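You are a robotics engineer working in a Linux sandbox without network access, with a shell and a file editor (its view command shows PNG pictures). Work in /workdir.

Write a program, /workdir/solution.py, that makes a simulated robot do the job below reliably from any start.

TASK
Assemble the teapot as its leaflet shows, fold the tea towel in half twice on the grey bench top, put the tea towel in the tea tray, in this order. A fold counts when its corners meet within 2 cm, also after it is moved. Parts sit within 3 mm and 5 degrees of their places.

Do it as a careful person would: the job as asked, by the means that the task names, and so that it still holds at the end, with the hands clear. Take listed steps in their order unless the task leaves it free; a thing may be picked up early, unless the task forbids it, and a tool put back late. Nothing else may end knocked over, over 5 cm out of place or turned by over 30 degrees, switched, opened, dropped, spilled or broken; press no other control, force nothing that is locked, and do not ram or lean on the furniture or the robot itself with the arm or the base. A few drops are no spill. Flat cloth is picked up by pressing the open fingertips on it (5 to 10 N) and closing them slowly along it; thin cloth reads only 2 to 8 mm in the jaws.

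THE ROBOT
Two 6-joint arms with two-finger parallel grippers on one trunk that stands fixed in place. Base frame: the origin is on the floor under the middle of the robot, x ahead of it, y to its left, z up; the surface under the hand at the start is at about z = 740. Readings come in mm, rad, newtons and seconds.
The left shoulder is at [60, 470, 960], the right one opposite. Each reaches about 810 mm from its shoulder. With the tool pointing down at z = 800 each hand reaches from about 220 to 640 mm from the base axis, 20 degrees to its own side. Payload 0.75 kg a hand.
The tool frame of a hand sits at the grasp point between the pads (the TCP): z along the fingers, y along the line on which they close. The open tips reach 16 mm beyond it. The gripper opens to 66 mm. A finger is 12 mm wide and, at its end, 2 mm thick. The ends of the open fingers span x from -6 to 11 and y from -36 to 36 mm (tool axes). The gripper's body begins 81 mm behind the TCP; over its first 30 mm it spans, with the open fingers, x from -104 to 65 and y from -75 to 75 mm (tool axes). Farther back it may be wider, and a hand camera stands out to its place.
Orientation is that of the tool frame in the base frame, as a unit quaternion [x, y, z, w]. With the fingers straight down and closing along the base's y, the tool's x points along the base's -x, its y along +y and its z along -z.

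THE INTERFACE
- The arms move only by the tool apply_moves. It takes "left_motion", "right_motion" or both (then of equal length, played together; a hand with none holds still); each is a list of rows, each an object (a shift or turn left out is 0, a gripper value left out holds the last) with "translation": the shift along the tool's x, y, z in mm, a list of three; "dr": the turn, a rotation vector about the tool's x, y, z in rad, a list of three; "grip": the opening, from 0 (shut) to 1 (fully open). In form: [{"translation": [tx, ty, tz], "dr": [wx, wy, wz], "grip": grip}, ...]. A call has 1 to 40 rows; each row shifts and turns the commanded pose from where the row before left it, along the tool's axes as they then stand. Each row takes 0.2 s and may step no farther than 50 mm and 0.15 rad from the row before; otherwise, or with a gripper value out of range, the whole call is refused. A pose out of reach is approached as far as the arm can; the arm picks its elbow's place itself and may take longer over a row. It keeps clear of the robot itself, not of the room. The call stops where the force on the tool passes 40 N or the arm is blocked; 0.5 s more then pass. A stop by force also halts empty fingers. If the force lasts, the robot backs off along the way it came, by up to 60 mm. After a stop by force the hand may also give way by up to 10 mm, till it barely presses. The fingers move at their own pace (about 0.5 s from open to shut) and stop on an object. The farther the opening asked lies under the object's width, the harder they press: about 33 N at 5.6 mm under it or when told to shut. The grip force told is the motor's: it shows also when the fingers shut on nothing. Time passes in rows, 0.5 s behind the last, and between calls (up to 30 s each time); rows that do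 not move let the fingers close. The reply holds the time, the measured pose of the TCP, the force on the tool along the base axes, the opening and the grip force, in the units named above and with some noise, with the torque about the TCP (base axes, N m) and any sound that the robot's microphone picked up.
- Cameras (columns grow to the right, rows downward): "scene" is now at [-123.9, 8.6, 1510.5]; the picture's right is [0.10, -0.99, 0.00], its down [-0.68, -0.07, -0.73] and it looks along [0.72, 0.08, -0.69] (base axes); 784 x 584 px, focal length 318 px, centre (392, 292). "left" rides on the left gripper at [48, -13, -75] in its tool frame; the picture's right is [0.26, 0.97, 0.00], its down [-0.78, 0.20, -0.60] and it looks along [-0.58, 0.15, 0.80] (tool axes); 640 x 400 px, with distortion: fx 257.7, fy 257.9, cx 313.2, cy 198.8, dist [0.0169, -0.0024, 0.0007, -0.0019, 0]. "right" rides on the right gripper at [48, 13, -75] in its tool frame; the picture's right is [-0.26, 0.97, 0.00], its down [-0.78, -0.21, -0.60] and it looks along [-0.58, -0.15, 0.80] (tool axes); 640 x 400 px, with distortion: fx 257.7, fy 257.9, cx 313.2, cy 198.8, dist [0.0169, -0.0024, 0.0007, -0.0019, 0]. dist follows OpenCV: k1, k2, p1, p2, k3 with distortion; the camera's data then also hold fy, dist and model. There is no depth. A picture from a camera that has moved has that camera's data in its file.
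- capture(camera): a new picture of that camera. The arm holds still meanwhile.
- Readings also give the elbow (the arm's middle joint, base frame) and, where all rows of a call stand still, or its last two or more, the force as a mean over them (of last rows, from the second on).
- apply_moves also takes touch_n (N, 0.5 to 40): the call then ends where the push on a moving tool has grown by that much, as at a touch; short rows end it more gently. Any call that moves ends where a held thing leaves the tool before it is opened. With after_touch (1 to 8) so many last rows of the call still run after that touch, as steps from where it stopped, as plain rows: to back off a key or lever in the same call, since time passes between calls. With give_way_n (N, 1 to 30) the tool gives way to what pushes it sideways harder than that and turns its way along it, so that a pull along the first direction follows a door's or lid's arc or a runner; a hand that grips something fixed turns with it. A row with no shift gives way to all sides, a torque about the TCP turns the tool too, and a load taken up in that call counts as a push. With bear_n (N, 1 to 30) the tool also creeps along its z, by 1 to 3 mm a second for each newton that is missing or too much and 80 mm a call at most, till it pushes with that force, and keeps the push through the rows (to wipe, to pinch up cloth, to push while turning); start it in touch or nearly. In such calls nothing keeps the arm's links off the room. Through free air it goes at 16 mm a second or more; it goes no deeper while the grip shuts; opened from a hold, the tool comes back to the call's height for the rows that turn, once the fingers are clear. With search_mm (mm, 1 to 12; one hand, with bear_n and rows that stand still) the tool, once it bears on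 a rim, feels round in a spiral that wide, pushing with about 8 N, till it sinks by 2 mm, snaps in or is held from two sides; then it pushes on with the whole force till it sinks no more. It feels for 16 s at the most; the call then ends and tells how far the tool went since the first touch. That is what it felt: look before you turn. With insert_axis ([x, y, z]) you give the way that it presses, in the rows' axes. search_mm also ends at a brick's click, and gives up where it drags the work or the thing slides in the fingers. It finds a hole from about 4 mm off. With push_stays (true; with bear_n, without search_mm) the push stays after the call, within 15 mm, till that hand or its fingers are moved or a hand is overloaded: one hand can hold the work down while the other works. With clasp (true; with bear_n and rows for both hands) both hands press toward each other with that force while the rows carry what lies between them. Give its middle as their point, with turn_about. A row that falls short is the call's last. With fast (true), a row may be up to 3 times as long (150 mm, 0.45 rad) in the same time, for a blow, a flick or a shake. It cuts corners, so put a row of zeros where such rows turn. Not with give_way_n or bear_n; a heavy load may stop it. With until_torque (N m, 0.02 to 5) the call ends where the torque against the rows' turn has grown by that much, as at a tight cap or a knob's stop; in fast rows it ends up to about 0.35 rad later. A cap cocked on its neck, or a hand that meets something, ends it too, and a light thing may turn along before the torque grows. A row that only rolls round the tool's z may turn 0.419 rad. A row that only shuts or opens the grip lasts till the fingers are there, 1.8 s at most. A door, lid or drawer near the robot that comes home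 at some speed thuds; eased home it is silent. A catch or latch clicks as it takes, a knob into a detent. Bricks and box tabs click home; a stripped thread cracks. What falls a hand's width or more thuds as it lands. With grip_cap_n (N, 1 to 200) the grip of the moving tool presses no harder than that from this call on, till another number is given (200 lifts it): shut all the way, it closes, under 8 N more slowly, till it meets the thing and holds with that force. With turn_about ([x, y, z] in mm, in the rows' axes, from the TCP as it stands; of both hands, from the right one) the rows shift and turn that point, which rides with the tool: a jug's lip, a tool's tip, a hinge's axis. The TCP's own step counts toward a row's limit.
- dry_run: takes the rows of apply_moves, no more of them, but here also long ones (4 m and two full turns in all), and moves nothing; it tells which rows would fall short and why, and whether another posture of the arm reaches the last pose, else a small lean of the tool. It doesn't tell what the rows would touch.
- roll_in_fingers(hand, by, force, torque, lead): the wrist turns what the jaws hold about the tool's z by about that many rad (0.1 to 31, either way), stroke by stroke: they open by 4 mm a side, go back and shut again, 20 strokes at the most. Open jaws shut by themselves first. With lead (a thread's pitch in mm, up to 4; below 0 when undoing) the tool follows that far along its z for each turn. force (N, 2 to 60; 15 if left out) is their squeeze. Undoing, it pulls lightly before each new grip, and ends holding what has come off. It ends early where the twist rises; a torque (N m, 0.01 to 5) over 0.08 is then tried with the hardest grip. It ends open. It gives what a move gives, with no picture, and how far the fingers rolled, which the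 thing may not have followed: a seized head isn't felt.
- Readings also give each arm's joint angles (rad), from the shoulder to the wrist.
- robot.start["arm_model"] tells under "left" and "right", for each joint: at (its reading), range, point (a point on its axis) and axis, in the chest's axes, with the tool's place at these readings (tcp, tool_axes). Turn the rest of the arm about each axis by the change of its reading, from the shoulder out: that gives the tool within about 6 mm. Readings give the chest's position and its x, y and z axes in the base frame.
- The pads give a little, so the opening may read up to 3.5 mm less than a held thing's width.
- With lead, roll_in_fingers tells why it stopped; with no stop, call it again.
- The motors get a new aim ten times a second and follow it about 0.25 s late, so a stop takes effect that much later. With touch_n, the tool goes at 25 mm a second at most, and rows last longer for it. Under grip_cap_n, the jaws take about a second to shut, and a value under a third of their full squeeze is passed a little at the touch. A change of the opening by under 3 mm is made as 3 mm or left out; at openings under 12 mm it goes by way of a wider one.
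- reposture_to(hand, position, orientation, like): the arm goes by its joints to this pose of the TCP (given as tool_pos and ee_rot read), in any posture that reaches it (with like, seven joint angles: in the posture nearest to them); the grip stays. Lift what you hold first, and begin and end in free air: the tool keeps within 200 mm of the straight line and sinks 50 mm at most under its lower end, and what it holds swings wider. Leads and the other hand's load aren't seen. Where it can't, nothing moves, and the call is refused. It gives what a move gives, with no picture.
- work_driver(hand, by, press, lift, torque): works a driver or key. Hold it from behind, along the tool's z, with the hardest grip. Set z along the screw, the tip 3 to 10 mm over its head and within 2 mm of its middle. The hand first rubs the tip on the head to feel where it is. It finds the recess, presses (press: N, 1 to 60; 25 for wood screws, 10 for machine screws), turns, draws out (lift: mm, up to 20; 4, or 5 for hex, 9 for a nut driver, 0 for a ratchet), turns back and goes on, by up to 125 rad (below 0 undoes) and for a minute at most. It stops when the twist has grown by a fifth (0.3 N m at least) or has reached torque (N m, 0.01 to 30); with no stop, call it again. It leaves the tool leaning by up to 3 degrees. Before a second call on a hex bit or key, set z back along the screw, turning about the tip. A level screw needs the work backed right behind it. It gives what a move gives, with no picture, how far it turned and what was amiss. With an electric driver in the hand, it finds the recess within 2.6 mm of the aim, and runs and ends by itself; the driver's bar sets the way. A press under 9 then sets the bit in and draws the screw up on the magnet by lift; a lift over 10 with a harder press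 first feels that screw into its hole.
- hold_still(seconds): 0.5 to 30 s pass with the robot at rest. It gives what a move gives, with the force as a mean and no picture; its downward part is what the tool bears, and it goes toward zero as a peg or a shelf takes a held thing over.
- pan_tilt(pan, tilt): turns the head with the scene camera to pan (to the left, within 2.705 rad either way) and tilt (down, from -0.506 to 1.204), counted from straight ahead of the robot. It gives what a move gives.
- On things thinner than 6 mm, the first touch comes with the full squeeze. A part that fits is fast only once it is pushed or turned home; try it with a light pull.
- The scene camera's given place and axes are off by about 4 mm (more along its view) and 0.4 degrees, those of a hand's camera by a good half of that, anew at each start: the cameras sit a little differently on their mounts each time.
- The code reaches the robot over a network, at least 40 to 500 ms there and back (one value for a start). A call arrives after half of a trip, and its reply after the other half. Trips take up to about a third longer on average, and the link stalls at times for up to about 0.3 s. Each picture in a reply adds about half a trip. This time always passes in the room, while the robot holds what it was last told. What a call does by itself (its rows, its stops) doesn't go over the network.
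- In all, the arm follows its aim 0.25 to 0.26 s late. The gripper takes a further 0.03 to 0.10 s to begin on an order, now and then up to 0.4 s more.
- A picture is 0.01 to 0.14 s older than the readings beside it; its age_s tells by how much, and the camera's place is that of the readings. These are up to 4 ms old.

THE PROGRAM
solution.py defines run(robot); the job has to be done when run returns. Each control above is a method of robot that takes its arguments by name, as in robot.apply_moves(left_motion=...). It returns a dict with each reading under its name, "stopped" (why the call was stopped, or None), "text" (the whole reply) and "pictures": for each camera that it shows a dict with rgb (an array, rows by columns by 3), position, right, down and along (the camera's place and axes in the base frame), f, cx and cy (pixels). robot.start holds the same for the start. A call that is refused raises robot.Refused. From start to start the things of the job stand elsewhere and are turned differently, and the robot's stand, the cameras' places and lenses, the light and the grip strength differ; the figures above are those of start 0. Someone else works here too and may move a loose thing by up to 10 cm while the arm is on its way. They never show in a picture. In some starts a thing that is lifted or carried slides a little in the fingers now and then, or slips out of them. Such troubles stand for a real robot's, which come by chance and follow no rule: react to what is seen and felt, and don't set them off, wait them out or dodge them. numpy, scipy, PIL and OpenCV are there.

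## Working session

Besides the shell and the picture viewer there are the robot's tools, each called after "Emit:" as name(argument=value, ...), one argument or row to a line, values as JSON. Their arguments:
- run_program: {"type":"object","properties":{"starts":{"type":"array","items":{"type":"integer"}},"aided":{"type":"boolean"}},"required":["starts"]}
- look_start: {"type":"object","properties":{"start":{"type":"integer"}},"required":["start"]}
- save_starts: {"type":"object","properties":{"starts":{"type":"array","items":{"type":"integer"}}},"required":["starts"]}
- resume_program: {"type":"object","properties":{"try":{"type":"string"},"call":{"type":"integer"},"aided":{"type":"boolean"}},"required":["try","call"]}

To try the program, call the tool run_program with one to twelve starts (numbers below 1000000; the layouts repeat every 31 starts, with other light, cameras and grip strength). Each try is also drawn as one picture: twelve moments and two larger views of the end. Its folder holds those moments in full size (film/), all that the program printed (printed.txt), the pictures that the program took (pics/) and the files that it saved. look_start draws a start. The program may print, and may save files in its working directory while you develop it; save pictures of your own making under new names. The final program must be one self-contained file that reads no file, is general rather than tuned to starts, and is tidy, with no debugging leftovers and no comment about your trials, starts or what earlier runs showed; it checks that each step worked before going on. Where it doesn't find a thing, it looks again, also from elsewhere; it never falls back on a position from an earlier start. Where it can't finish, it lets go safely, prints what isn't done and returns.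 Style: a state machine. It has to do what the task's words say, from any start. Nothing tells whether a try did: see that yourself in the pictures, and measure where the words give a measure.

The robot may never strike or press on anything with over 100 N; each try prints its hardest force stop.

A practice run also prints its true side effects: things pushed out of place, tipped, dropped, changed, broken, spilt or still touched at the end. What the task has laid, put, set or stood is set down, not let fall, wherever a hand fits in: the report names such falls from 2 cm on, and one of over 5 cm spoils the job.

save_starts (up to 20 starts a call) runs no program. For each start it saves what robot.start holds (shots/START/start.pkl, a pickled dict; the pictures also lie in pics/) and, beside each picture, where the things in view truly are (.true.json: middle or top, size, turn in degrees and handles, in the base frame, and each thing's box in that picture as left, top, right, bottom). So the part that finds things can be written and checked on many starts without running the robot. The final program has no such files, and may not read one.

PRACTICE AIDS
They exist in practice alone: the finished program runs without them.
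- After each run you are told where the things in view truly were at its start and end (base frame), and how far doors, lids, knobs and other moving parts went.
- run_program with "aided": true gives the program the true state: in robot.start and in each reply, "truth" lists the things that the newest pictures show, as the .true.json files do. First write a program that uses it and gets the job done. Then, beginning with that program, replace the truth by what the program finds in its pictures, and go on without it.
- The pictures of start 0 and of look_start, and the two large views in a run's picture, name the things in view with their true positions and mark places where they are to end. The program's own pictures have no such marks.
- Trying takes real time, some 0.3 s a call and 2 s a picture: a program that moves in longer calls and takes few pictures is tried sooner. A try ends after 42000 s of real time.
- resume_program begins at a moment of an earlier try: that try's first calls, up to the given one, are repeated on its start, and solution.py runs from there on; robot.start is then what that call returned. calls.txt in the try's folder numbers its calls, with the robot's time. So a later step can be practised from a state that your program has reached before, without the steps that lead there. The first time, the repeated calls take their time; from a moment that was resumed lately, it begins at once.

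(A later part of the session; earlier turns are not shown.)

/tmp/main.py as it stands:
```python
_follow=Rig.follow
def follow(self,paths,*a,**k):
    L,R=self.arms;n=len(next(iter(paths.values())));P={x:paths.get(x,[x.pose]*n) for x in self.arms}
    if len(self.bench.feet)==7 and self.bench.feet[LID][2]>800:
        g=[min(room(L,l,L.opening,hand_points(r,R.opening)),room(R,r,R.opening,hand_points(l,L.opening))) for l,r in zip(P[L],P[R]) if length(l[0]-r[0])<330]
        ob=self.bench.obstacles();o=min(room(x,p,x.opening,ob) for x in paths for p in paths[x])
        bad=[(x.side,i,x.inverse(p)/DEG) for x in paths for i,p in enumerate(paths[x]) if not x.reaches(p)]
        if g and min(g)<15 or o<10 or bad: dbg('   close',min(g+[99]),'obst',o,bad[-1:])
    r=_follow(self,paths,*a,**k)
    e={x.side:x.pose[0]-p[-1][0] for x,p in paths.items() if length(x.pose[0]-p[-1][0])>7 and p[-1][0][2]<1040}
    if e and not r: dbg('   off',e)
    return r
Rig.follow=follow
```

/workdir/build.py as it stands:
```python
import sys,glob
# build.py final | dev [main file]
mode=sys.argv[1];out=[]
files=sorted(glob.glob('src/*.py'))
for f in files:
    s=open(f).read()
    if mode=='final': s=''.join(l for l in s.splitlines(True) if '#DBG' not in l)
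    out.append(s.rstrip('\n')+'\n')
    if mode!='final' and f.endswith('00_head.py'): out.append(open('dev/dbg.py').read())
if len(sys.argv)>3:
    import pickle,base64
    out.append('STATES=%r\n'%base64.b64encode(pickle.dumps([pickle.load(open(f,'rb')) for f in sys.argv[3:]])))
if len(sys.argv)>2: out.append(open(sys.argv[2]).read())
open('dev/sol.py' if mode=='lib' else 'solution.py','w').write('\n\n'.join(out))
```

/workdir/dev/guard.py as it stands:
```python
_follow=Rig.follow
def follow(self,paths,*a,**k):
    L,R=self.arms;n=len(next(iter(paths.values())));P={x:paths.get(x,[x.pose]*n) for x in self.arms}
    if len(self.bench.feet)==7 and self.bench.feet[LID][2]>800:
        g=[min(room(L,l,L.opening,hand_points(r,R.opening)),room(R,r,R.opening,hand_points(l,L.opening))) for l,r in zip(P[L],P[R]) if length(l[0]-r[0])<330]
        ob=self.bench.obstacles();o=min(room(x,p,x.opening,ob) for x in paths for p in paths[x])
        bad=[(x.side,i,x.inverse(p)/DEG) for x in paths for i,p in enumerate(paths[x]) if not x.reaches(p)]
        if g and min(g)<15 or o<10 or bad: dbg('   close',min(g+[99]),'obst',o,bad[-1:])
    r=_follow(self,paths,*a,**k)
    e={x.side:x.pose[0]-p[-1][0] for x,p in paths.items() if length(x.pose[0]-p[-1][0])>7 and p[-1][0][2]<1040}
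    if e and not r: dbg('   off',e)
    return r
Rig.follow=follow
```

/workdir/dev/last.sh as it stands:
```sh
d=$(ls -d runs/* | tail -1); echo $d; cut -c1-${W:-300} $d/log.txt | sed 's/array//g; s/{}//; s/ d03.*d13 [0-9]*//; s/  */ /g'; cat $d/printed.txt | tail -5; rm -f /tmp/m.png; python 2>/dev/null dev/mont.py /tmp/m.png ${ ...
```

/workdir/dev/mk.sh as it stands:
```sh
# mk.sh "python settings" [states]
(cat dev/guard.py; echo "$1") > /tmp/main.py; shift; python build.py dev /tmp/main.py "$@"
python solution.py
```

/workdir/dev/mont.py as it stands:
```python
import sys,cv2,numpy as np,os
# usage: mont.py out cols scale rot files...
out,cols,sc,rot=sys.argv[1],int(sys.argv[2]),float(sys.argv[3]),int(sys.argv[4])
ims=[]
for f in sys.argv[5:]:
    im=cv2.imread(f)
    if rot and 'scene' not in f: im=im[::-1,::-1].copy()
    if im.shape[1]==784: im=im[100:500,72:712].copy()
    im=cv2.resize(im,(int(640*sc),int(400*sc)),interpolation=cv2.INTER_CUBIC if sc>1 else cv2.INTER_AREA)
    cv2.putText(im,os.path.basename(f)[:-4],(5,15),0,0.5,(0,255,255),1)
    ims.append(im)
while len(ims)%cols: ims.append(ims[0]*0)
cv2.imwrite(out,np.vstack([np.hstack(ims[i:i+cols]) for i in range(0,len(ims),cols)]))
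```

Emit:
run_program(
  starts=[190,191,192,193,194,195,196,197,198,199,200,201],
  aided=false,
)

```text
start 190: the program ran to its end; ended at 1157 s after 480 calls; force stops 3, the hardest at 44 N; side effects: none; picture: runs/063_start190/film.png
truly, at the start (base frame, mm): teapot warmer base middle [432.0, 190.0, 746.0], turned -89.0 degrees; candle dish middle [567.0, -164.0, 746.0], turned 29.0 degrees; tealight middle [715.0, -225.0, 748.0], turned 146.0 degrees; warmer ring middle [574.0, 328.0, 762.0], turned -117.0 degrees; enamel teapot middle [272.0, 297.0, 786.0], turned -99.0 degrees; tea strainer middle [425.0, 456.0, 773.0], turned 54.0 degrees; teapot lid middle [606.0, -516.0, 756.0], turned 13.0 degrees; tea towel middle [353.0, -102.0, 741.0], its own corners [[182.0, -288.0, 741.0], [462.0, -322.0, 741.0], [516.0, 77.0, 741.0], [237.0, 110.0, 744.0]], 100% lying open; grey bench top top [550.0, -100.0, 740.0], turned -90.0 degrees; tray top [334.0, -459.0, 746.0], turned -93.0 degrees; notched panel middle [460.0, 925.0, 865.0], turned -90.0 degrees; tea tray middle [334.0, -459.0, 749.0], turned -93.0 degrees; notched panel middle [460.0, 975.0, 865.0], turned -90.0 degrees; bulb holder middle [260.0, 940.0, 752.0], turned -90.0 degrees; clear panel middle [460.0, 1025.0, 865.0], turned 0.0 degrees; panel stand middle [460.0, 1000.0, 765.0], turned -90.0 degrees
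truly, at the end (base frame, mm): teapot warmer base middle [414.0, 233.0, 746.0], turned -83.0 degrees; candle dish middle [414.0, 233.0, 752.0], turned 96.0 degrees; tealight middle [414.0, 232.0, 758.0], turned -122.0 degrees; warmer ring middle [465.0, 192.0, 796.0], turned -143.0 degrees; enamel teapot middle [503.0, 142.0, 801.0], turned -146.0 degrees; tea strainer middle [518.0, 121.0, 803.0], turned 36.0 degrees; teapot lid middle [476.0, -37.0, 756.0], turned -18.0 degrees; tea towel middle [335.0, -456.0, 753.0], its own corners [[246.0, -386.0, 749.0], [250.0, -384.0, 747.0], [364.0, -383.0, 765.0], [332.0, -381.0, 767.0]], 23% lying open; grey bench top top [550.0, -100.0, 740.0], turned -90.0 degrees; tray top [334.0, -459.0, 746.0], turned -93.0 degrees; tea tray middle [334.0, -459.0, 749.0], turned -93.0 degrees; notched panel middle [460.0, 925.0, 865.0], turned -90.0 degrees
fold_again: stopped in row 16 (left hand): the force on the tool passed its limit at 44 N (the readings are from after the stop); the commanded pose is now the measured one
let_go_of_towel: stopped in row 9 (left hand): the force on the tool passed its limit at 41 N (the readings are from after the stop); the commanded pose is now the measured one
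let_go_of_towel: stopped in row 12 (left hand): the force on the tool passed its limit at 41 N (the readings are from after the stop) (hand on the other arm); the commanded pose is now the measured one
check_result: the teapot is not to be seen
check_result: the teapot is not to be seen
check_result: the teapot is not to be seen
check_result: the teapot is not to be seen
check_result: the teapot is not to be seen
check_result: the teapot is not to be seen
check_result: the teapot is not to be seen
check_result: the teapot is not to be seen
Not done: assemble the teapot

start 191: the program ran to its end; ended at 1078 s after 461 calls; force stops 0; side effects: none; picture: runs/063_start191/film.png
truly, at the start (base frame, mm): teapot warmer base middle [507.0, 274.0, 746.0], turned -96.0 degrees; candle dish middle [695.0, -496.0, 746.0], turned 96.0 degrees; tealight middle [613.0, -166.0, 748.0], turned 168.0 degrees; warmer ring middle [595.0, 458.0, 762.0], turned -136.0 degrees; enamel teapot middle [345.0, 362.0, 786.0], turned -90.0 degrees; tea strainer middle [468.0, 505.0, 773.0], turned -9.0 degrees; teapot lid middle [573.0, -337.0, 756.0], turned -87.0 degrees; tea towel middle [407.0, -5.0, 741.0], its own corners [[271.0, -213.0, 753.0], [550.0, -204.0, 741.0], [538.0, 197.0, 741.0], [257.0, 185.0, 743.0]], 100% lying open; grey bench top top [600.0, 0.0, 740.0], turned -90.0 degrees; tray top [373.0, -316.0, 746.0], turned -91.0 degrees; tea tray middle [373.0, -316.0, 749.0], turned -91.0 degrees
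truly, at the end (base frame, mm): teapot warmer base middle [507.0, 274.0, 746.0], turned -96.0 degrees; warmer ring middle [507.0, 274.0, 768.0], turned -159.0 degrees; enamel teapot middle [508.0, 274.0, 831.0], turned 179.0 degrees; tea strainer middle [508.0, 274.0, 855.0], turned -37.0 degrees; teapot lid middle [508.0, 275.0, 897.0], turned -14.0 degrees; tea towel middle [379.0, -328.0, 750.0], its own corners [[290.0, -258.0, 748.0], [290.0, -256.0, 747.0], [287.0, -256.0, 752.0], [283.0, -255.0, 751.0]], 27% lying open; grey bench top top [600.0, 0.0, 740.0], turned -90.0 degrees; tray top [373.0, -327.0, 746.0], turned -90.0 degrees
All done.

start 192: the program ran to its end; ended at 987 s after 450 calls; force stops 0; side effects: none; picture: runs/063_start192/film.png
truly, at the start (base frame, mm): teapot warmer base middle [426.0, 329.0, 746.0], turned -95.0 degrees; candle dish middle [567.0, 147.0, 746.0], turned -4.0 degrees; tealight middle [711.0, -345.0, 748.0], turned -1.0 degrees; warmer ring middle [479.0, 557.0, 762.0], turned 120.0 degrees; enamel teapot middle [267.0, 407.0, 786.0], turned -97.0 degrees; tea strainer middle [553.0, 311.0, 773.0], turned 21.0 degrees; teapot lid middle [692.0, -156.0, 756.0], turned 58.0 degrees; tea towel middle [364.0, 69.0, 741.0], its own corners [[209.0, -131.0, 741.0], [490.0, -142.0, 741.0], [512.0, 260.0, 741.0], [231.0, 271.0, 744.0]], 100% lying open; grey bench top top [550.0, 50.0, 740.0], turned -90.0 degrees; tray top [354.0, -297.0, 746.0], turned -93.0 degrees; tea tray middle [354.0, -297.0, 749.0], turned -93.0 degrees
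truly, at the end (base frame, mm): teapot warmer base middle [426.0, 329.0, 746.0], turned -94.0 degrees; warmer ring middle [426.0, 329.0, 768.0], turned 83.0 degrees; enamel teapot middle [427.0, 330.0, 831.0], turned 179.0 degrees; tea strainer middle [427.0, 330.0, 855.0], turned 17.0 degrees; teapot lid middle [428.0, 331.0, 897.0], turned 118.0 degrees; tea towel middle [356.0, -300.0, 750.0], its own corners [[269.0, -220.0, 748.0], [273.0, -218.0, 747.0], [276.0, -222.0, 752.0], [272.0, -217.0, 749.0]], 27% lying open; grey bench top top [550.0, 50.0, 740.0], turned -90.0 degrees; tray top [354.0, -297.0, 746.0], turned -93.0 degrees
All done.

start 193: the program ran to its end; ended at 1011 s after 439 calls; force stops 0; side effects: none; picture: runs/063_start193/film.png
truly, at the start (base frame, mm): teapot warmer base middle [484.0, 335.0, 746.0], turned -95.0 degrees; candle dish middle [445.0, -450.0, 746.0], turned -110.0 degrees; tealight middle [609.0, -202.0, 748.0], turned -35.0 degrees; warmer ring middle [635.0, 481.0, 762.0], turned 51.0 degrees; enamel teapot middle [305.0, 406.0, 786.0], turned -93.0 degrees; tea strainer middle [662.0, 213.0, 773.0], turned -148.0 degrees; teapot lid middle [753.0, -336.0, 756.0], turned -45.0 degrees; tea towel middle [455.0, 48.0, 741.0], its own corners [[335.0, -174.0, 741.0], [614.0, -139.0, 741.0], [569.0, 261.0, 741.0], [291.0, 226.0, 744.0]], 100% lying open; grey bench top top [600.0, 50.0, 740.0], turned -90.0 degrees; tray top [382.0, -279.0, 746.0], turned -81.0 degrees; tea tray middle [382.0, -279.0, 749.0], turned -81.0 degrees
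truly, at the end (base frame, mm): teapot warmer base middle [484.0, 334.0, 746.0], turned -95.0 degrees; warmer ring middle [485.0, 335.0, 768.0], turned 36.0 degrees; enamel teapot middle [484.0, 335.0, 831.0], turned 179.0 degrees; tea strainer middle [484.0, 335.0, 855.0], turned -142.0 degrees; teapot lid middle [485.0, 336.0, 897.0], turned 37.0 degrees; tea towel middle [379.0, -275.0, 750.0], its own corners [[270.0, -223.0, 748.0], [274.0, -221.0, 747.0], [280.0, -227.0, 752.0], [274.0, -226.0, 750.0]], 27% lying open; grey bench top top [600.0, 50.0, 740.0], turned -90.0 degrees; tray top [382.0, -279.0, 746.0], turned -81.0 degrees
All done.

start 194: the program ran to its end; ended at 1065 s after 473 calls; force stops 0; side effects: none; picture: runs/063_start194/film.png
truly, at the start (base frame, mm): teapot warmer base middle [431.0, 325.0, 746.0], turned -92.0 degrees; candle dish middle [668.0, -172.0, 746.0], turned 175.0 degrees; tealight middle [679.0, -254.0, 748.0], turned 100.0 degrees; warmer ring middle [532.0, 453.0, 762.0], turned 90.0 degrees; enamel teapot middle [277.0, 340.0, 786.0], turned -82.0 degrees; tea strainer middle [586.0, 260.0, 773.0], turned 126.0 degrees; teapot lid middle [600.0, -397.0, 756.0], turned -158.0 degrees; tea towel middle [342.0, -10.0, 741.0], its own corners [[184.0, -207.0, 741.0], [465.0, -223.0, 741.0], [493.0, 179.0, 741.0], [212.0, 194.0, 744.0]], 100% lying open; grey bench top top [550.0, 0.0, 740.0], turned -90.0 degrees; tray top [371.0, -353.0, 746.0], turned -88.0 degrees; tea tray middle [371.0, -353.0, 749.0], turned -88.0 degrees
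truly, at the end (base frame, mm): teapot warmer base middle [431.0, 325.0, 746.0], turned -92.0 degrees; warmer ring middle [430.0, 325.0, 768.0], turned 69.0 degrees; enamel teapot middle [430.0, 324.0, 831.0], turned 180.0 degrees; tea strainer middle [430.0, 324.0, 855.0], turned 112.0 degrees; teapot lid middle [431.0, 325.0, 897.0], turned -62.0 degrees; tea towel middle [371.0, -346.0, 750.0], its own corners [[273.0, -283.0, 748.0], [278.0, -282.0, 747.0], [278.0, -279.0, 752.0], [271.0, -277.0, 751.0]], 27% lying open; grey bench top top [550.0, 0.0, 740.0], turned -90.0 degrees; tray top [371.0, -353.0, 746.0], turned -88.0 degrees
All done.

start 195: the program ran to its end; ended at 1003 s after 466 calls; force stops 0; side effects: none; picture: runs/063_start195/film.png
truly, at the start (base frame, mm): teapot warmer base middle [526.0, 275.0, 746.0], turned -172.0 degrees; candle dish middle [643.0, -465.0, 746.0], turned -85.0 degrees; tealight middle [607.0, -210.0, 748.0], turned 31.0 degrees; warmer ring middle [685.0, 412.0, 762.0], turned 33.0 degrees; enamel teapot middle [358.0, 295.0, 786.0], turned -101.0 degrees; tea strainer middle [504.0, 442.0, 773.0], turned -16.0 degrees; teapot lid middle [631.0, -320.0, 756.0], turned 115.0 degrees; tea towel middle [413.0, -59.0, 741.0], its own corners [[260.0, -260.0, 741.0], [541.0, -269.0, 741.0], [559.0, 133.0, 741.0], [278.0, 142.0, 744.0]], 100% lying open; grey bench top top [600.0, -50.0, 740.0], turned -90.0 degrees; tray top [384.0, -427.0, 746.0], turned -96.0 degrees; tea tray middle [384.0, -427.0, 749.0], turned -96.0 degrees
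truly, at the end (base frame, mm): teapot warmer base middle [527.0, 274.0, 746.0], turned -172.0 degrees; warmer ring middle [527.0, 275.0, 768.0], turned -44.0 degrees; enamel teapot middle [526.0, 274.0, 831.0], turned -179.0 degrees; tea strainer middle [526.0, 275.0, 855.0], turned -34.0 degrees; teapot lid middle [526.0, 275.0, 897.0], turned -157.0 degrees; tea towel middle [388.0, -422.0, 750.0], its own corners [[301.0, -346.0, 748.0], [307.0, -346.0, 747.0], [303.0, -346.0, 758.0], [301.0, -339.0, 750.0]], 27% lying open; grey bench top top [600.0, -50.0, 740.0], turned -90.0 degrees; tray top [384.0, -427.0, 746.0], turned -96.0 degrees; tea tray middle [384.0, -427.0, 749.0], turned -96.0 degrees
All done.

start 196: the program ran to its end; ended at 1118 s after 484 calls; force stops 0; side effects: none; picture: runs/063_start196/film.png
truly, at the start (base frame, mm): teapot warmer base middle [452.0, 294.0, 746.0], turned -59.0 degrees; candle dish middle [612.0, -87.0, 746.0], turned -159.0 degrees; tealight middle [538.0, -407.0, 748.0], turned 102.0 degrees; warmer ring middle [435.0, 462.0, 762.0], turned 16.0 degrees; enamel teapot middle [288.0, 416.0, 786.0], turned -89.0 degrees; tea strainer middle [619.0, 282.0, 773.0], turned -158.0 degrees; teapot lid middle [548.0, -303.0, 756.0], turned 25.0 degrees; tea towel middle [367.0, 10.0, 741.0], its own corners [[225.0, -199.0, 741.0], [506.0, -192.0, 741.0], [503.0, 210.0, 741.0], [221.0, 203.0, 744.0]], 100% lying open; grey bench top top [550.0, 0.0, 740.0], turned -90.0 degrees; tray top [322.0, -326.0, 746.0], turned -90.0 degrees; tea tray middle [322.0, -326.0, 749.0], turned -90.0 degrees
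truly, at the end (base frame, mm): teapot warmer base middle [452.0, 294.0, 746.0], turned -59.0 degrees; warmer ring middle [452.0, 293.0, 768.0], turned -10.0 degrees; enamel teapot middle [453.0, 294.0, 831.0], turned 177.0 degrees; tea strainer middle [453.0, 294.0, 855.0], turned -163.0 degrees; teapot lid middle [453.0, 295.0, 897.0], turned 111.0 degrees; tea towel middle [347.0, -322.0, 750.0], its own corners [[248.0, -258.0, 748.0], [254.0, -257.0, 747.0], [253.0, -258.0, 751.0], [249.0, -254.0, 749.0]], 26% lying open; grey bench top top [550.0, 0.0, 740.0], turned -90.0 degrees; tray top [323.0, -326.0, 746.0], turned -90.0 degrees
All done.

start 197: the program ran to its end; ended at 1053 s after 447 calls; force stops 0; side effects: none; picture: runs/063_start197/film.png
truly, at the start (base frame, mm): teapot warmer base middle [525.0, 490.0, 746.0], turned -65.0 degrees; candle dish middle [544.0, -56.0, 746.0], turned -173.0 degrees; tealight middle [623.0, 127.0, 748.0], turned 75.0 degrees; warmer ring middle [615.0, 712.0, 762.0], turned 11.0 degrees; enamel teapot middle [253.0, 528.0, 786.0], turned 76.0 degrees; tea strainer middle [481.0, 635.0, 773.0], turned 27.0 degrees; teapot lid middle [471.0, -335.0, 756.0], turned -98.0 degrees; tea towel middle [385.0, 201.0, 741.0], its own corners [[236.0, -4.0, 742.0], [518.0, -6.0, 741.0], [527.0, 397.0, 741.0], [245.0, 399.0, 744.0]], 100% lying open; grey bench top top [550.0, 200.0, 740.0], turned -90.0 degrees; tray top [335.0, -148.0, 746.0], turned -92.0 degrees
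truly, at the end (base frame, mm): teapot warmer base middle [525.0, 490.0, 746.0], turned -65.0 degrees; warmer ring middle [524.0, 490.0, 768.0], turned -38.0 degrees; enamel teapot middle [523.0, 490.0, 831.0], turned 0.0 degrees; tea strainer middle [523.0, 490.0, 855.0], turned -5.0 degrees; teapot lid middle [523.0, 489.0, 897.0], turned -4.0 degrees; tea towel middle [345.0, -172.0, 751.0], its own corners [[261.0, -98.0, 749.0], [262.0, -98.0, 747.0], [265.0, -82.0, 747.0], [249.0, -111.0, 747.0]], 29% lying open; grey bench top top [550.0, 200.0, 740.0], turned -90.0 degrees; tray top [333.0, -170.0, 746.0], turned -91.0 degrees
go_to_part: the strainer is not where it was
All done.

start 198: the program ran to its end; ended at 995 s after 459 calls; force stops 0; side effects: none; picture: runs/063_start198/film.png
truly, at the start (base frame, mm): teapot warmer base middle [492.0, 349.0, 746.0], turned -116.0 degrees; candle dish middle [615.0, 22.0, 746.0], turned -83.0 degrees; tealight middle [616.0, -94.0, 748.0], turned 94.0 degrees; warmer ring middle [566.0, 573.0, 762.0], turned -157.0 degrees; enamel teapot middle [322.0, 425.0, 786.0], turned -91.0 degrees; tea strainer middle [452.0, 526.0, 773.0], turned -83.0 degrees; teapot lid middle [664.0, -460.0, 756.0], turned 72.0 degrees; tea towel middle [435.0, 51.0, 741.0], its own corners [[286.0, -154.0, 742.0], [568.0, -156.0, 741.0], [577.0, 247.0, 741.0], [295.0, 249.0, 744.0]], 100% lying open; grey bench top top [600.0, 50.0, 740.0], turned -90.0 degrees; tray top [375.0, -272.0, 746.0], turned -87.0 degrees; tea tray middle [375.0, -272.0, 749.0], turned -87.0 degrees
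truly, at the end (base frame, mm): teapot warmer base middle [492.0, 349.0, 746.0], turned -116.0 degrees; warmer ring middle [492.0, 350.0, 768.0], turned 176.0 degrees; enamel teapot middle [491.0, 350.0, 831.0], turned 179.0 degrees; tea strainer middle [492.0, 350.0, 855.0], turned -107.0 degrees; teapot lid middle [492.0, 350.0, 897.0], turned 173.0 degrees; tea towel middle [378.0, -270.0, 750.0], its own corners [[277.0, -212.0, 749.0], [281.0, -212.0, 747.0], [277.0, -210.0, 752.0], [277.0, -209.0, 750.0]], 27% lying open; grey bench top top [600.0, 50.0, 740.0], turned -90.0 degrees; tray top [375.0, -272.0, 746.0], turned -87.0 degrees
All done.

start 199: the program ran to its end; ended at 1024 s after 434 calls; force stops 0; side effects: none; picture: runs/063_start199/film.png
truly, at the start (base frame, mm): teapot warmer base middle [535.0, 355.0, 746.0], turned -75.0 degrees; candle dish middle [581.0, -249.0, 746.0], turned -135.0 degrees; tealight middle [619.0, -162.0, 748.0], turned -42.0 degrees; warmer ring middle [643.0, 562.0, 762.0], turned -27.0 degrees; enamel teapot middle [351.0, 380.0, 786.0], turned -74.0 degrees; tea strainer middle [453.0, 603.0, 773.0], turned 159.0 degrees; teapot lid middle [585.0, -343.0, 756.0], turned 22.0 degrees; tea towel middle [399.0, 53.0, 741.0], its own corners [[265.0, -161.0, 741.0], [545.0, -144.0, 741.0], [527.0, 258.0, 741.0], [246.0, 241.0, 743.0]], 100% lying open; grey bench top top [600.0, 50.0, 740.0], turned -90.0 degrees; tray top [391.0, -301.0, 746.0], turned -93.0 degrees; teapot leaflet middle [788.0, 157.0, 873.0], turned -106.0 degrees
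truly, at the end (base frame, mm): teapot warmer base middle [535.0, 355.0, 746.0], turned -75.0 degrees; warmer ring middle [536.0, 355.0, 768.0], turned -69.0 degrees; enamel teapot middle [535.0, 355.0, 831.0], turned 179.0 degrees; tea strainer middle [535.0, 355.0, 855.0], turned 127.0 degrees; teapot lid middle [535.0, 355.0, 897.0], turned 116.0 degrees; tea towel middle [403.0, -306.0, 750.0], its own corners [[319.0, -225.0, 749.0], [323.0, -225.0, 747.0], [319.0, -224.0, 752.0], [319.0, -222.0, 750.0]], 27% lying open; grey bench top top [600.0, 50.0, 740.0], turned -90.0 degrees; tray top [391.0, -301.0, 746.0], turned -93.0 degrees
All done.

start 200: the program ran to its end; ended at 984 s after 453 calls; force stops 0; side effects: none; picture: runs/063_start200/film.png
truly, at the start (base frame, mm): teapot warmer base middle [594.0, 262.0, 746.0], turned -177.0 degrees; candle dish middle [656.0, -136.0, 746.0], turned 19.0 degrees; tealight middle [759.0, -390.0, 748.0], turned 161.0 degrees; warmer ring middle [571.0, 498.0, 762.0], turned -63.0 degrees; enamel teapot middle [326.0, 302.0, 786.0], turned -80.0 degrees; tea strainer middle [425.0, 519.0, 773.0], turned -10.0 degrees; teapot lid middle [640.0, -254.0, 756.0], turned -170.0 degrees; tea towel middle [435.0, -49.0, 741.0], its own corners [[286.0, -254.0, 742.0], [568.0, -256.0, 741.0], [577.0, 147.0, 741.0], [295.0, 149.0, 744.0]], 100% lying open; grey bench top top [600.0, -50.0, 740.0], turned -90.0 degrees; tray top [421.0, -378.0, 746.0], turned -91.0 degrees
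truly, at the end (base frame, mm): teapot warmer base middle [594.0, 262.0, 746.0], turned -177.0 degrees; warmer ring middle [593.0, 262.0, 768.0], turned -87.0 degrees; enamel teapot middle [593.0, 262.0, 831.0], turned 180.0 degrees; tea strainer middle [593.0, 262.0, 855.0], turned -40.0 degrees; teapot lid middle [594.0, 263.0, 897.0], turned -90.0 degrees; tea towel middle [416.0, -391.0, 750.0], its own corners [[312.0, -324.0, 748.0], [317.0, -321.0, 747.0], [323.0, -333.0, 752.0], [319.0, -330.0, 750.0]], 27% lying open; grey bench top top [600.0, -50.0, 740.0], turned -90.0 degrees; tray top [421.0, -378.0, 746.0], turned -91.0 degrees
seat_part: stopped in row 11 (left hand): the held thing left the tool; the commanded pose is now the measured one
All done.

start 201: the program ran to its end; ended at 1086 s after 473 calls; force stops 0; side effects: none; picture: runs/063_start201/film.png
truly, at the start (base frame, mm): teapot warmer base middle [439.0, 345.0, 746.0], turned -5.0 degrees; candle dish middle [554.0, -118.0, 746.0], turned 101.0 degrees; tealight middle [561.0, -231.0, 748.0], turned 138.0 degrees; warmer ring middle [544.0, 502.0, 762.0], turned -105.0 degrees; enamel teapot middle [257.0, 368.0, 786.0], turned -88.0 degrees; tea strainer middle [397.0, 517.0, 773.0], turned -123.0 degrees; teapot lid middle [634.0, -397.0, 756.0], turned -74.0 degrees; tea towel middle [385.0, 51.0, 741.0], its own corners [[236.0, -154.0, 742.0], [518.0, -156.0, 741.0], [527.0, 247.0, 741.0], [245.0, 249.0, 744.0]], 100% lying open; grey bench top top [550.0, 50.0, 740.0], turned -90.0 degrees; tray top [341.0, -276.0, 746.0], turned -84.0 degrees; tea tray middle [341.0, -276.0, 749.0], turned -84.0 degrees
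truly, at the end (base frame, mm): teapot warmer base middle [439.0, 345.0, 746.0], turned -5.0 degrees; warmer ring middle [439.0, 345.0, 768.0], turned -125.0 degrees; enamel teapot middle [438.0, 345.0, 831.0], turned 180.0 degrees; tea strainer middle [437.0, 345.0, 855.0], turned -144.0 degrees; teapot lid middle [437.0, 345.0, 897.0], turned 22.0 degrees; tea towel middle [337.0, -272.0, 750.0], its own corners [[229.0, -218.0, 749.0], [235.0, -218.0, 747.0], [241.0, -216.0, 752.0], [234.0, -213.0, 750.0]], 27% lying open; grey bench top top [550.0, 50.0, 740.0], turned -90.0 degrees; tray top [341.0, -276.0, 746.0], turned -84.0 degrees
seat_part: stopped in row 8 (left hand): the held thing left the tool; the commanded pose is now the measured one
All done.
```

View /workdir/runs/063_start190/film.png

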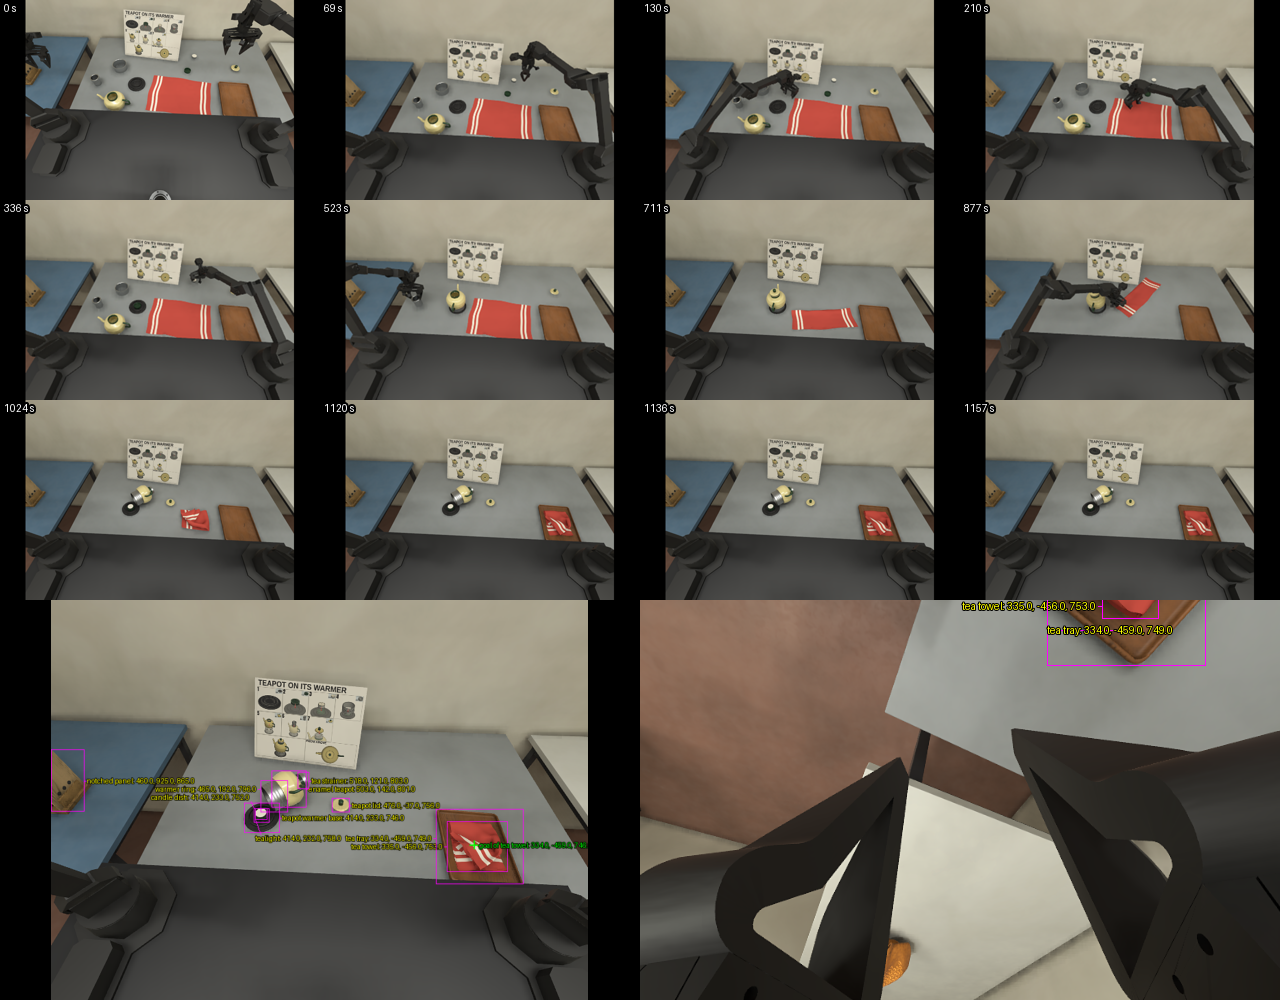

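View /workdir/runs/063_start197/film.png

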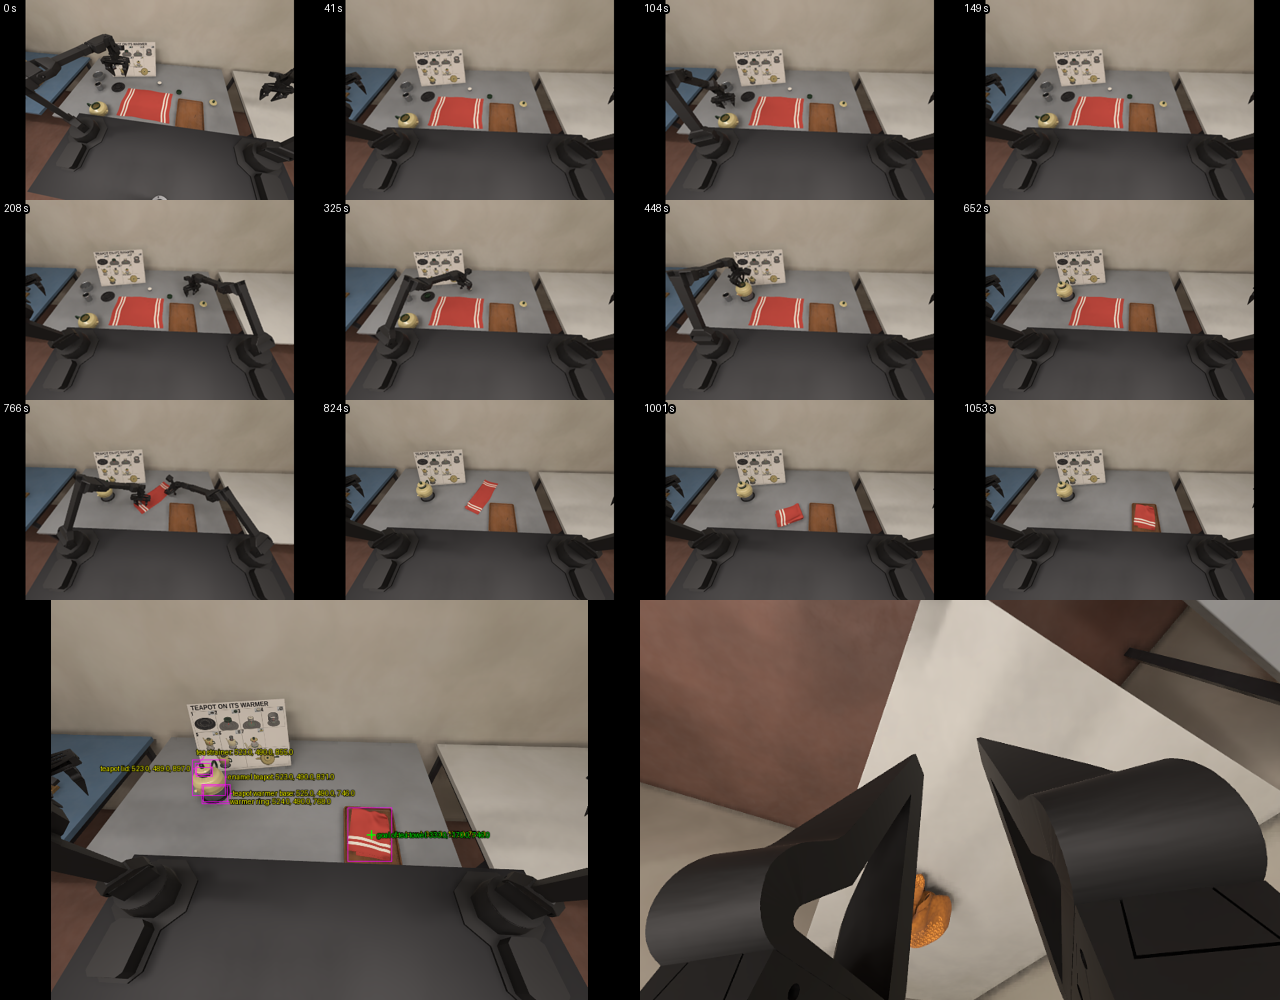

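```bash
cd /workdir && sh dev/mk.sh ""
```

```text
(no output)
```

Emit:
run_program(
  starts=[190,191,197],
  aided=true,
)

```text
start 190: the program ran to its end; ended at 1036 s after 481 calls; force stops 0; side effects: none; picture: runs/064_start190/film.png
truly, at the start (base frame, mm): teapot warmer base middle [432.0, 190.0, 746.0], turned -89.0 degrees; candle dish middle [567.0, -164.0, 746.0], turned 29.0 degrees; tealight middle [715.0, -225.0, 748.0], turned 146.0 degrees; warmer ring middle [574.0, 328.0, 762.0], turned -117.0 degrees; enamel teapot middle [272.0, 297.0, 786.0], turned -99.0 degrees; tea strainer middle [425.0, 456.0, 773.0], turned 54.0 degrees; teapot lid middle [606.0, -516.0, 756.0], turned 13.0 degrees; tea towel middle [353.0, -102.0, 741.0], its own corners [[182.0, -288.0, 741.0], [462.0, -322.0, 741.0], [516.0, 77.0, 741.0], [237.0, 110.0, 744.0]], 100% lying open; grey bench top top [550.0, -100.0, 740.0], turned -90.0 degrees; tray top [334.0, -459.0, 746.0], turned -93.0 degrees; notched panel middle [460.0, 925.0, 865.0], turned -90.0 degrees; tea tray middle [334.0, -459.0, 749.0], turned -93.0 degrees; notched panel middle [460.0, 975.0, 865.0], turned -90.0 degrees; bulb holder middle [260.0, 940.0, 752.0], turned -90.0 degrees; clear panel middle [460.0, 1025.0, 865.0], turned 0.0 degrees; panel stand middle [460.0, 1000.0, 765.0], turned -90.0 degrees
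truly, at the end (base frame, mm): teapot warmer base middle [432.0, 190.0, 746.0], turned -89.0 degrees; warmer ring middle [430.0, 190.0, 768.0], turned -138.0 degrees; enamel teapot middle [431.0, 191.0, 831.0], turned 179.0 degrees; tea strainer middle [431.0, 191.0, 855.0], turned 20.0 degrees; teapot lid middle [431.0, 191.0, 897.0], turned 109.0 degrees; tea towel middle [358.0, -452.0, 750.0], its own corners [[262.0, -383.0, 748.0], [265.0, -382.0, 747.0], [271.0, -385.0, 752.0], [263.0, -383.0, 750.0]], 27% lying open; grey bench top top [550.0, -100.0, 740.0], turned -90.0 degrees; tray top [334.0, -459.0, 746.0], turned -93.0 degrees; tea tray middle [334.0, -459.0, 749.0], turned -93.0 degrees; notched panel middle [460.0, 925.0, 865.0], turned -90.0 degrees
All done.

start 191: the program ran to its end; ended at 1174 s after 524 calls; force stops 0; side effects: none; picture: runs/064_start191/film.png
truly, at the start (base frame, mm): teapot warmer base middle [507.0, 274.0, 746.0], turned -96.0 degrees; candle dish middle [695.0, -496.0, 746.0], turned 96.0 degrees; tealight middle [613.0, -166.0, 748.0], turned 168.0 degrees; warmer ring middle [595.0, 458.0, 762.0], turned -136.0 degrees; enamel teapot middle [345.0, 362.0, 786.0], turned -90.0 degrees; tea strainer middle [468.0, 505.0, 773.0], turned -9.0 degrees; teapot lid middle [573.0, -337.0, 756.0], turned -87.0 degrees; tea towel middle [407.0, -5.0, 741.0], its own corners [[271.0, -213.0, 753.0], [550.0, -204.0, 741.0], [538.0, 197.0, 741.0], [257.0, 185.0, 743.0]], 100% lying open; grey bench top top [600.0, 0.0, 740.0], turned -90.0 degrees; tray top [373.0, -316.0, 746.0], turned -91.0 degrees; tea tray middle [373.0, -316.0, 749.0], turned -91.0 degrees
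truly, at the end (base frame, mm): teapot warmer base middle [507.0, 274.0, 746.0], turned -96.0 degrees; warmer ring middle [508.0, 273.0, 768.0], turned -160.0 degrees; enamel teapot middle [507.0, 274.0, 831.0], turned 180.0 degrees; tea strainer middle [506.0, 274.0, 855.0], turned -38.0 degrees; teapot lid middle [506.0, 274.0, 897.0], turned -8.0 degrees; tea towel middle [373.0, -313.0, 751.0], its own corners [[277.0, -249.0, 748.0], [283.0, -248.0, 747.0], [278.0, -242.0, 751.0], [279.0, -241.0, 749.0]], 28% lying open; grey bench top top [600.0, 0.0, 740.0], turned -90.0 degrees; tray top [373.0, -316.0, 746.0], turned -91.0 degrees
go_to_part: the lid is not where it was
All done.

start 197: the program ran to its end; ended at 984 s after 453 calls; force stops 0; side effects: none; picture: runs/064_start197/film.png
truly, at the start (base frame, mm): teapot warmer base middle [525.0, 490.0, 746.0], turned -65.0 degrees; candle dish middle [544.0, -56.0, 746.0], turned -173.0 degrees; tealight middle [623.0, 127.0, 748.0], turned 75.0 degrees; warmer ring middle [615.0, 712.0, 762.0], turned 11.0 degrees; enamel teapot middle [253.0, 528.0, 786.0], turned 76.0 degrees; tea strainer middle [481.0, 635.0, 773.0], turned 27.0 degrees; teapot lid middle [471.0, -335.0, 756.0], turned -98.0 degrees; tea towel middle [385.0, 201.0, 741.0], its own corners [[236.0, -4.0, 742.0], [518.0, -6.0, 741.0], [527.0, 397.0, 741.0], [245.0, 399.0, 744.0]], 100% lying open; grey bench top top [550.0, 200.0, 740.0], turned -90.0 degrees; tray top [335.0, -148.0, 746.0], turned -92.0 degrees
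truly, at the end (base frame, mm): teapot warmer base middle [525.0, 490.0, 746.0], turned -65.0 degrees; warmer ring middle [525.0, 490.0, 768.0], turned -37.0 degrees; enamel teapot middle [524.0, 490.0, 831.0], turned 0.0 degrees; tea strainer middle [525.0, 490.0, 855.0], turned 8.0 degrees; teapot lid middle [526.0, 490.0, 897.0], turned -4.0 degrees; tea towel middle [348.0, -144.0, 750.0], its own corners [[266.0, -54.0, 749.0], [271.0, -54.0, 747.0], [279.0, -60.0, 753.0], [273.0, -55.0, 750.0]], 27% lying open; grey bench top top [550.0, 200.0, 740.0], turned -90.0 degrees; tray top [335.0, -148.0, 746.0], turned -92.0 degrees
All done.
```

```bash
cd /workdir && for s in 190 191 197; do echo $s; egrep "close|place|slide |out of reach" runs/064_start$s/log.txt | sed 's/array//g;s/  */ /g' | cut -c1-130; done; grep -v apply_moves runs/063_start190/calls.txt | tail -42 | tr '\n' ';' | sed 's/ s capture/c/g; s/ s pan_tilt/p/g'; echo; ls runs/063_start190/pics/*.png | tail -24 | xargs -n1 basename | tr '\n' ' '; echo; grep -v apply_moves runs/063_start197/calls.txt | tail -24 | tr '\n' ';' | sed 's/ s capture/c/g; s/ s pan_tilt/p/g'; echo; ls runs/063_start197/pics/*.png | tail -18 | xargs -n1 basename | tr '\n' ' '; python dev/mont.py /tmp/a.png 4 0.62 0 $(ls runs/063_start197/pics/*.png | tail -12)
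```

```text
190
[327 659] close 99 obst 7.12 []
[342 686] strip place 22.85 [ 330. -112.4 741. ] -90.00 31.00
[359 736] close 99 obst 22.85 [('left', 12, ([-50.6, 71.9, 26.9, 9.2, 92.6, 38.9]))]
[360 740] close 99 obst 49.21 [('left', 3, ([-49.9, 64.5, 16.1, 7.9, 109.9, 37.9]))]
[364 748] fold place 15.06 [ 557.6 -168.3 741. ] [370. -60. 741.] -30.00 0.00 47.43 21.53
[364 748] slide [('left', 11), ('right', 11)] 11 [ 557.6 -168.3 741. ] -30.00 18.62
[375 794] close 99 obst 92.68 [('right', 3, ([ 19. , 62.3, 23. , 10.2, 80. , -35.7]))]
[379 802] fold place 15.06 [ 557.6 -168.3 741. ] [370. -60. 741.] -30.00 0.00 47.43 21.53
[399 863] close 16.67 obst 9.87 []
[401 869] close 11.88 obst 36.68 []
[406 875] fold place 15.06 [ 557.6 -168.3 741. ] [370. -60. 741.] -30.00 0.00 47.43 21.53
[430 927] slide [('right', 19)] 19 [ 354.6 -202.5 741. ] 111.56 20.91
[448 976] close 99 obst 7.42 []
[469 1012] slide [('right', 3)] 3 [ 346. -459. 747.] 177.80 13.57
191
[333 727] close 99 obst 7.02 []
[350 767] strip place 11.79 [330. 1.2 741. ] -90.00 14.01
[375 825] fold place 20.07 [ 547. -121.8 741. ] [390. 10. 741.] -40.00 0.00 31.70 39.23
[375 825] slide [('left', 12), ('right', 12)] 12 [ 547. -121.8 741. ] -40.00 20.01
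[386 862] close 99 obst 109.29 [('right', 2, ([ 19.9, 65.7, 20.9, 18.1, 76. , -47.1]))]
[390 870] fold place 15.44 [ 553.1 -134.2 741. ] [390. -20. 741.] -35.00 -0.00 30.45 38.72
[390 870] slide [('left', 3), ('right', 3)] 3 [ 553.1 -134.2 741. ] -35.00 24.52
[403 903] close 99 obst 97.50 [('right', 2, ([23.9, 67.6, 16.4, 2.6, 76.6, -8.4]))]
[407 911] fold place 20.07 [ 547. -121.8 741. ] [390. 10. 741.] -40.00 0.00 31.70 39.23
[431 971] fold place 20.07 [ 547. -121.8 741. ] [390. 10. 741.] -40.00 0.00 31.70 39.23
[431 971] close 13.90 obst 37.14 []
[455 1016] slide [('right', 20)] 20 [356.5 -58.7 741. ] 113.81 22.98
[469 1060] slide [('right', 4)] 4 [356.5 -58.7 741. ] 113.81 22.98
[508 1142] slide [('right', 3)] 3 [ 371.5 -316.5 747. ] 178.70 17.95
197
[311 633] close 99 obst 7.01 []
[326 661] strip place 12.44 [330. 194.9 741. ] -90.00 31.00
[345 698] close 99 obst 6.81 []
[346 702] close 99 obst 36.09 [('right', 4, ([ 50. , 60.5, 23.5, 4.6, 88.7, -33.9]))]
[350 711] fold place 14.13 [560.5 -8.8 741. ] [370. 80. 741.] -25.00 0.00 9.93 20.44
[350 711] slide [('left', 14), ('right', 14)] 14 [560.5 -8.8 741. ] -25.00 9.93
[358 745] close 94.51 obst 24.00 [('right', 52, ([ 26. , 79.4, 34. , 44.2, 36.2, -65.1]))]
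[365 769] fold place 14.13 [560.5 -8.8 741. ] [370. 80. 741.] -25.00 0.00 9.93 20.44
[383 824] close 26.27 obst 8.25 []
[390 836] fold place 14.13 [560.5 -8.8 741. ] [370. 80. 741.] -25.00 0.00 9.93 20.44
[407 878] close 99 obst 23.46 [('right', 4, ([ 35.8, 80. , 29.7, 49.7, 69.4, -60. ]))]
[414 891] slide [('left', 18)] 18 [354. 108.8 741. ] 114.26 22.01
322 656.3c;323 656.6c;325 662.4c;340 711.2p;341 711.4c;354 771.5p;355 771.7c;370 827.1p;371 827.3c;373 848.6c;375 854.4c;395 928.3c;403 953.2p;404 953.4c;413 992.5p;414 992.6c;423 1023.5p;424 1023.7c;432 1047.1p;433 1047.3c;435 1051.6c;437 1056.0c;451 1093.8p;452 1094.0c;460 1115.2p;461 1115.4c;462 1119.6p;463 1119.8c;464 1123.5p;465 1123.6c;466 1127.5p;467 1127.7c;468 1131.8p;469 1132.0c;470 1135.7p;471 1135.8c;472 1139.7p;473 1139.9c;474 1143.7p;475 1143.9c;476 1148.0p;477 1148.1c;
365_right.png 367_right.png 384_scene.png 399_scene.png 416_scene.png 418_left.png 420_left.png 442_right.png 451_scene.png 461_scene.png 471_scene.png 480_scene.png 482_right.png 484_right.png 499_scene.png 508_scene.png 510_scene.png 512_scene.png 514_scene.png 516_scene.png 518_scene.png 520_scene.png 522_scene.png 524_scene.png 
315 652.0c;317 654.2c;319 660.8c;320 661.2c;322 667.6c;337 719.5p;338 719.8c;353 777.7p;354 777.9c;367 823.6p;368 823.8c;370 836.9c;372 842.2c;401 931.1c;410 959.8p;411 960.0c;423 1001.0p;424 1001.3c;426 1003.7c;428 1009.7c;444 1050.5p;445 1050.8c;446 1052.8p;447 1053.0c;
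357_left.png 360_scene.png 362_left.png 364_left.png 365_right.png 367_right.png 384_scene.png 401_scene.png 416_scene.png 418_left.png 420_left.png 451_right.png 461_scene.png 474_scene.png 476_right.png 478_right.png 495_scene.png 497_scene.png 
```

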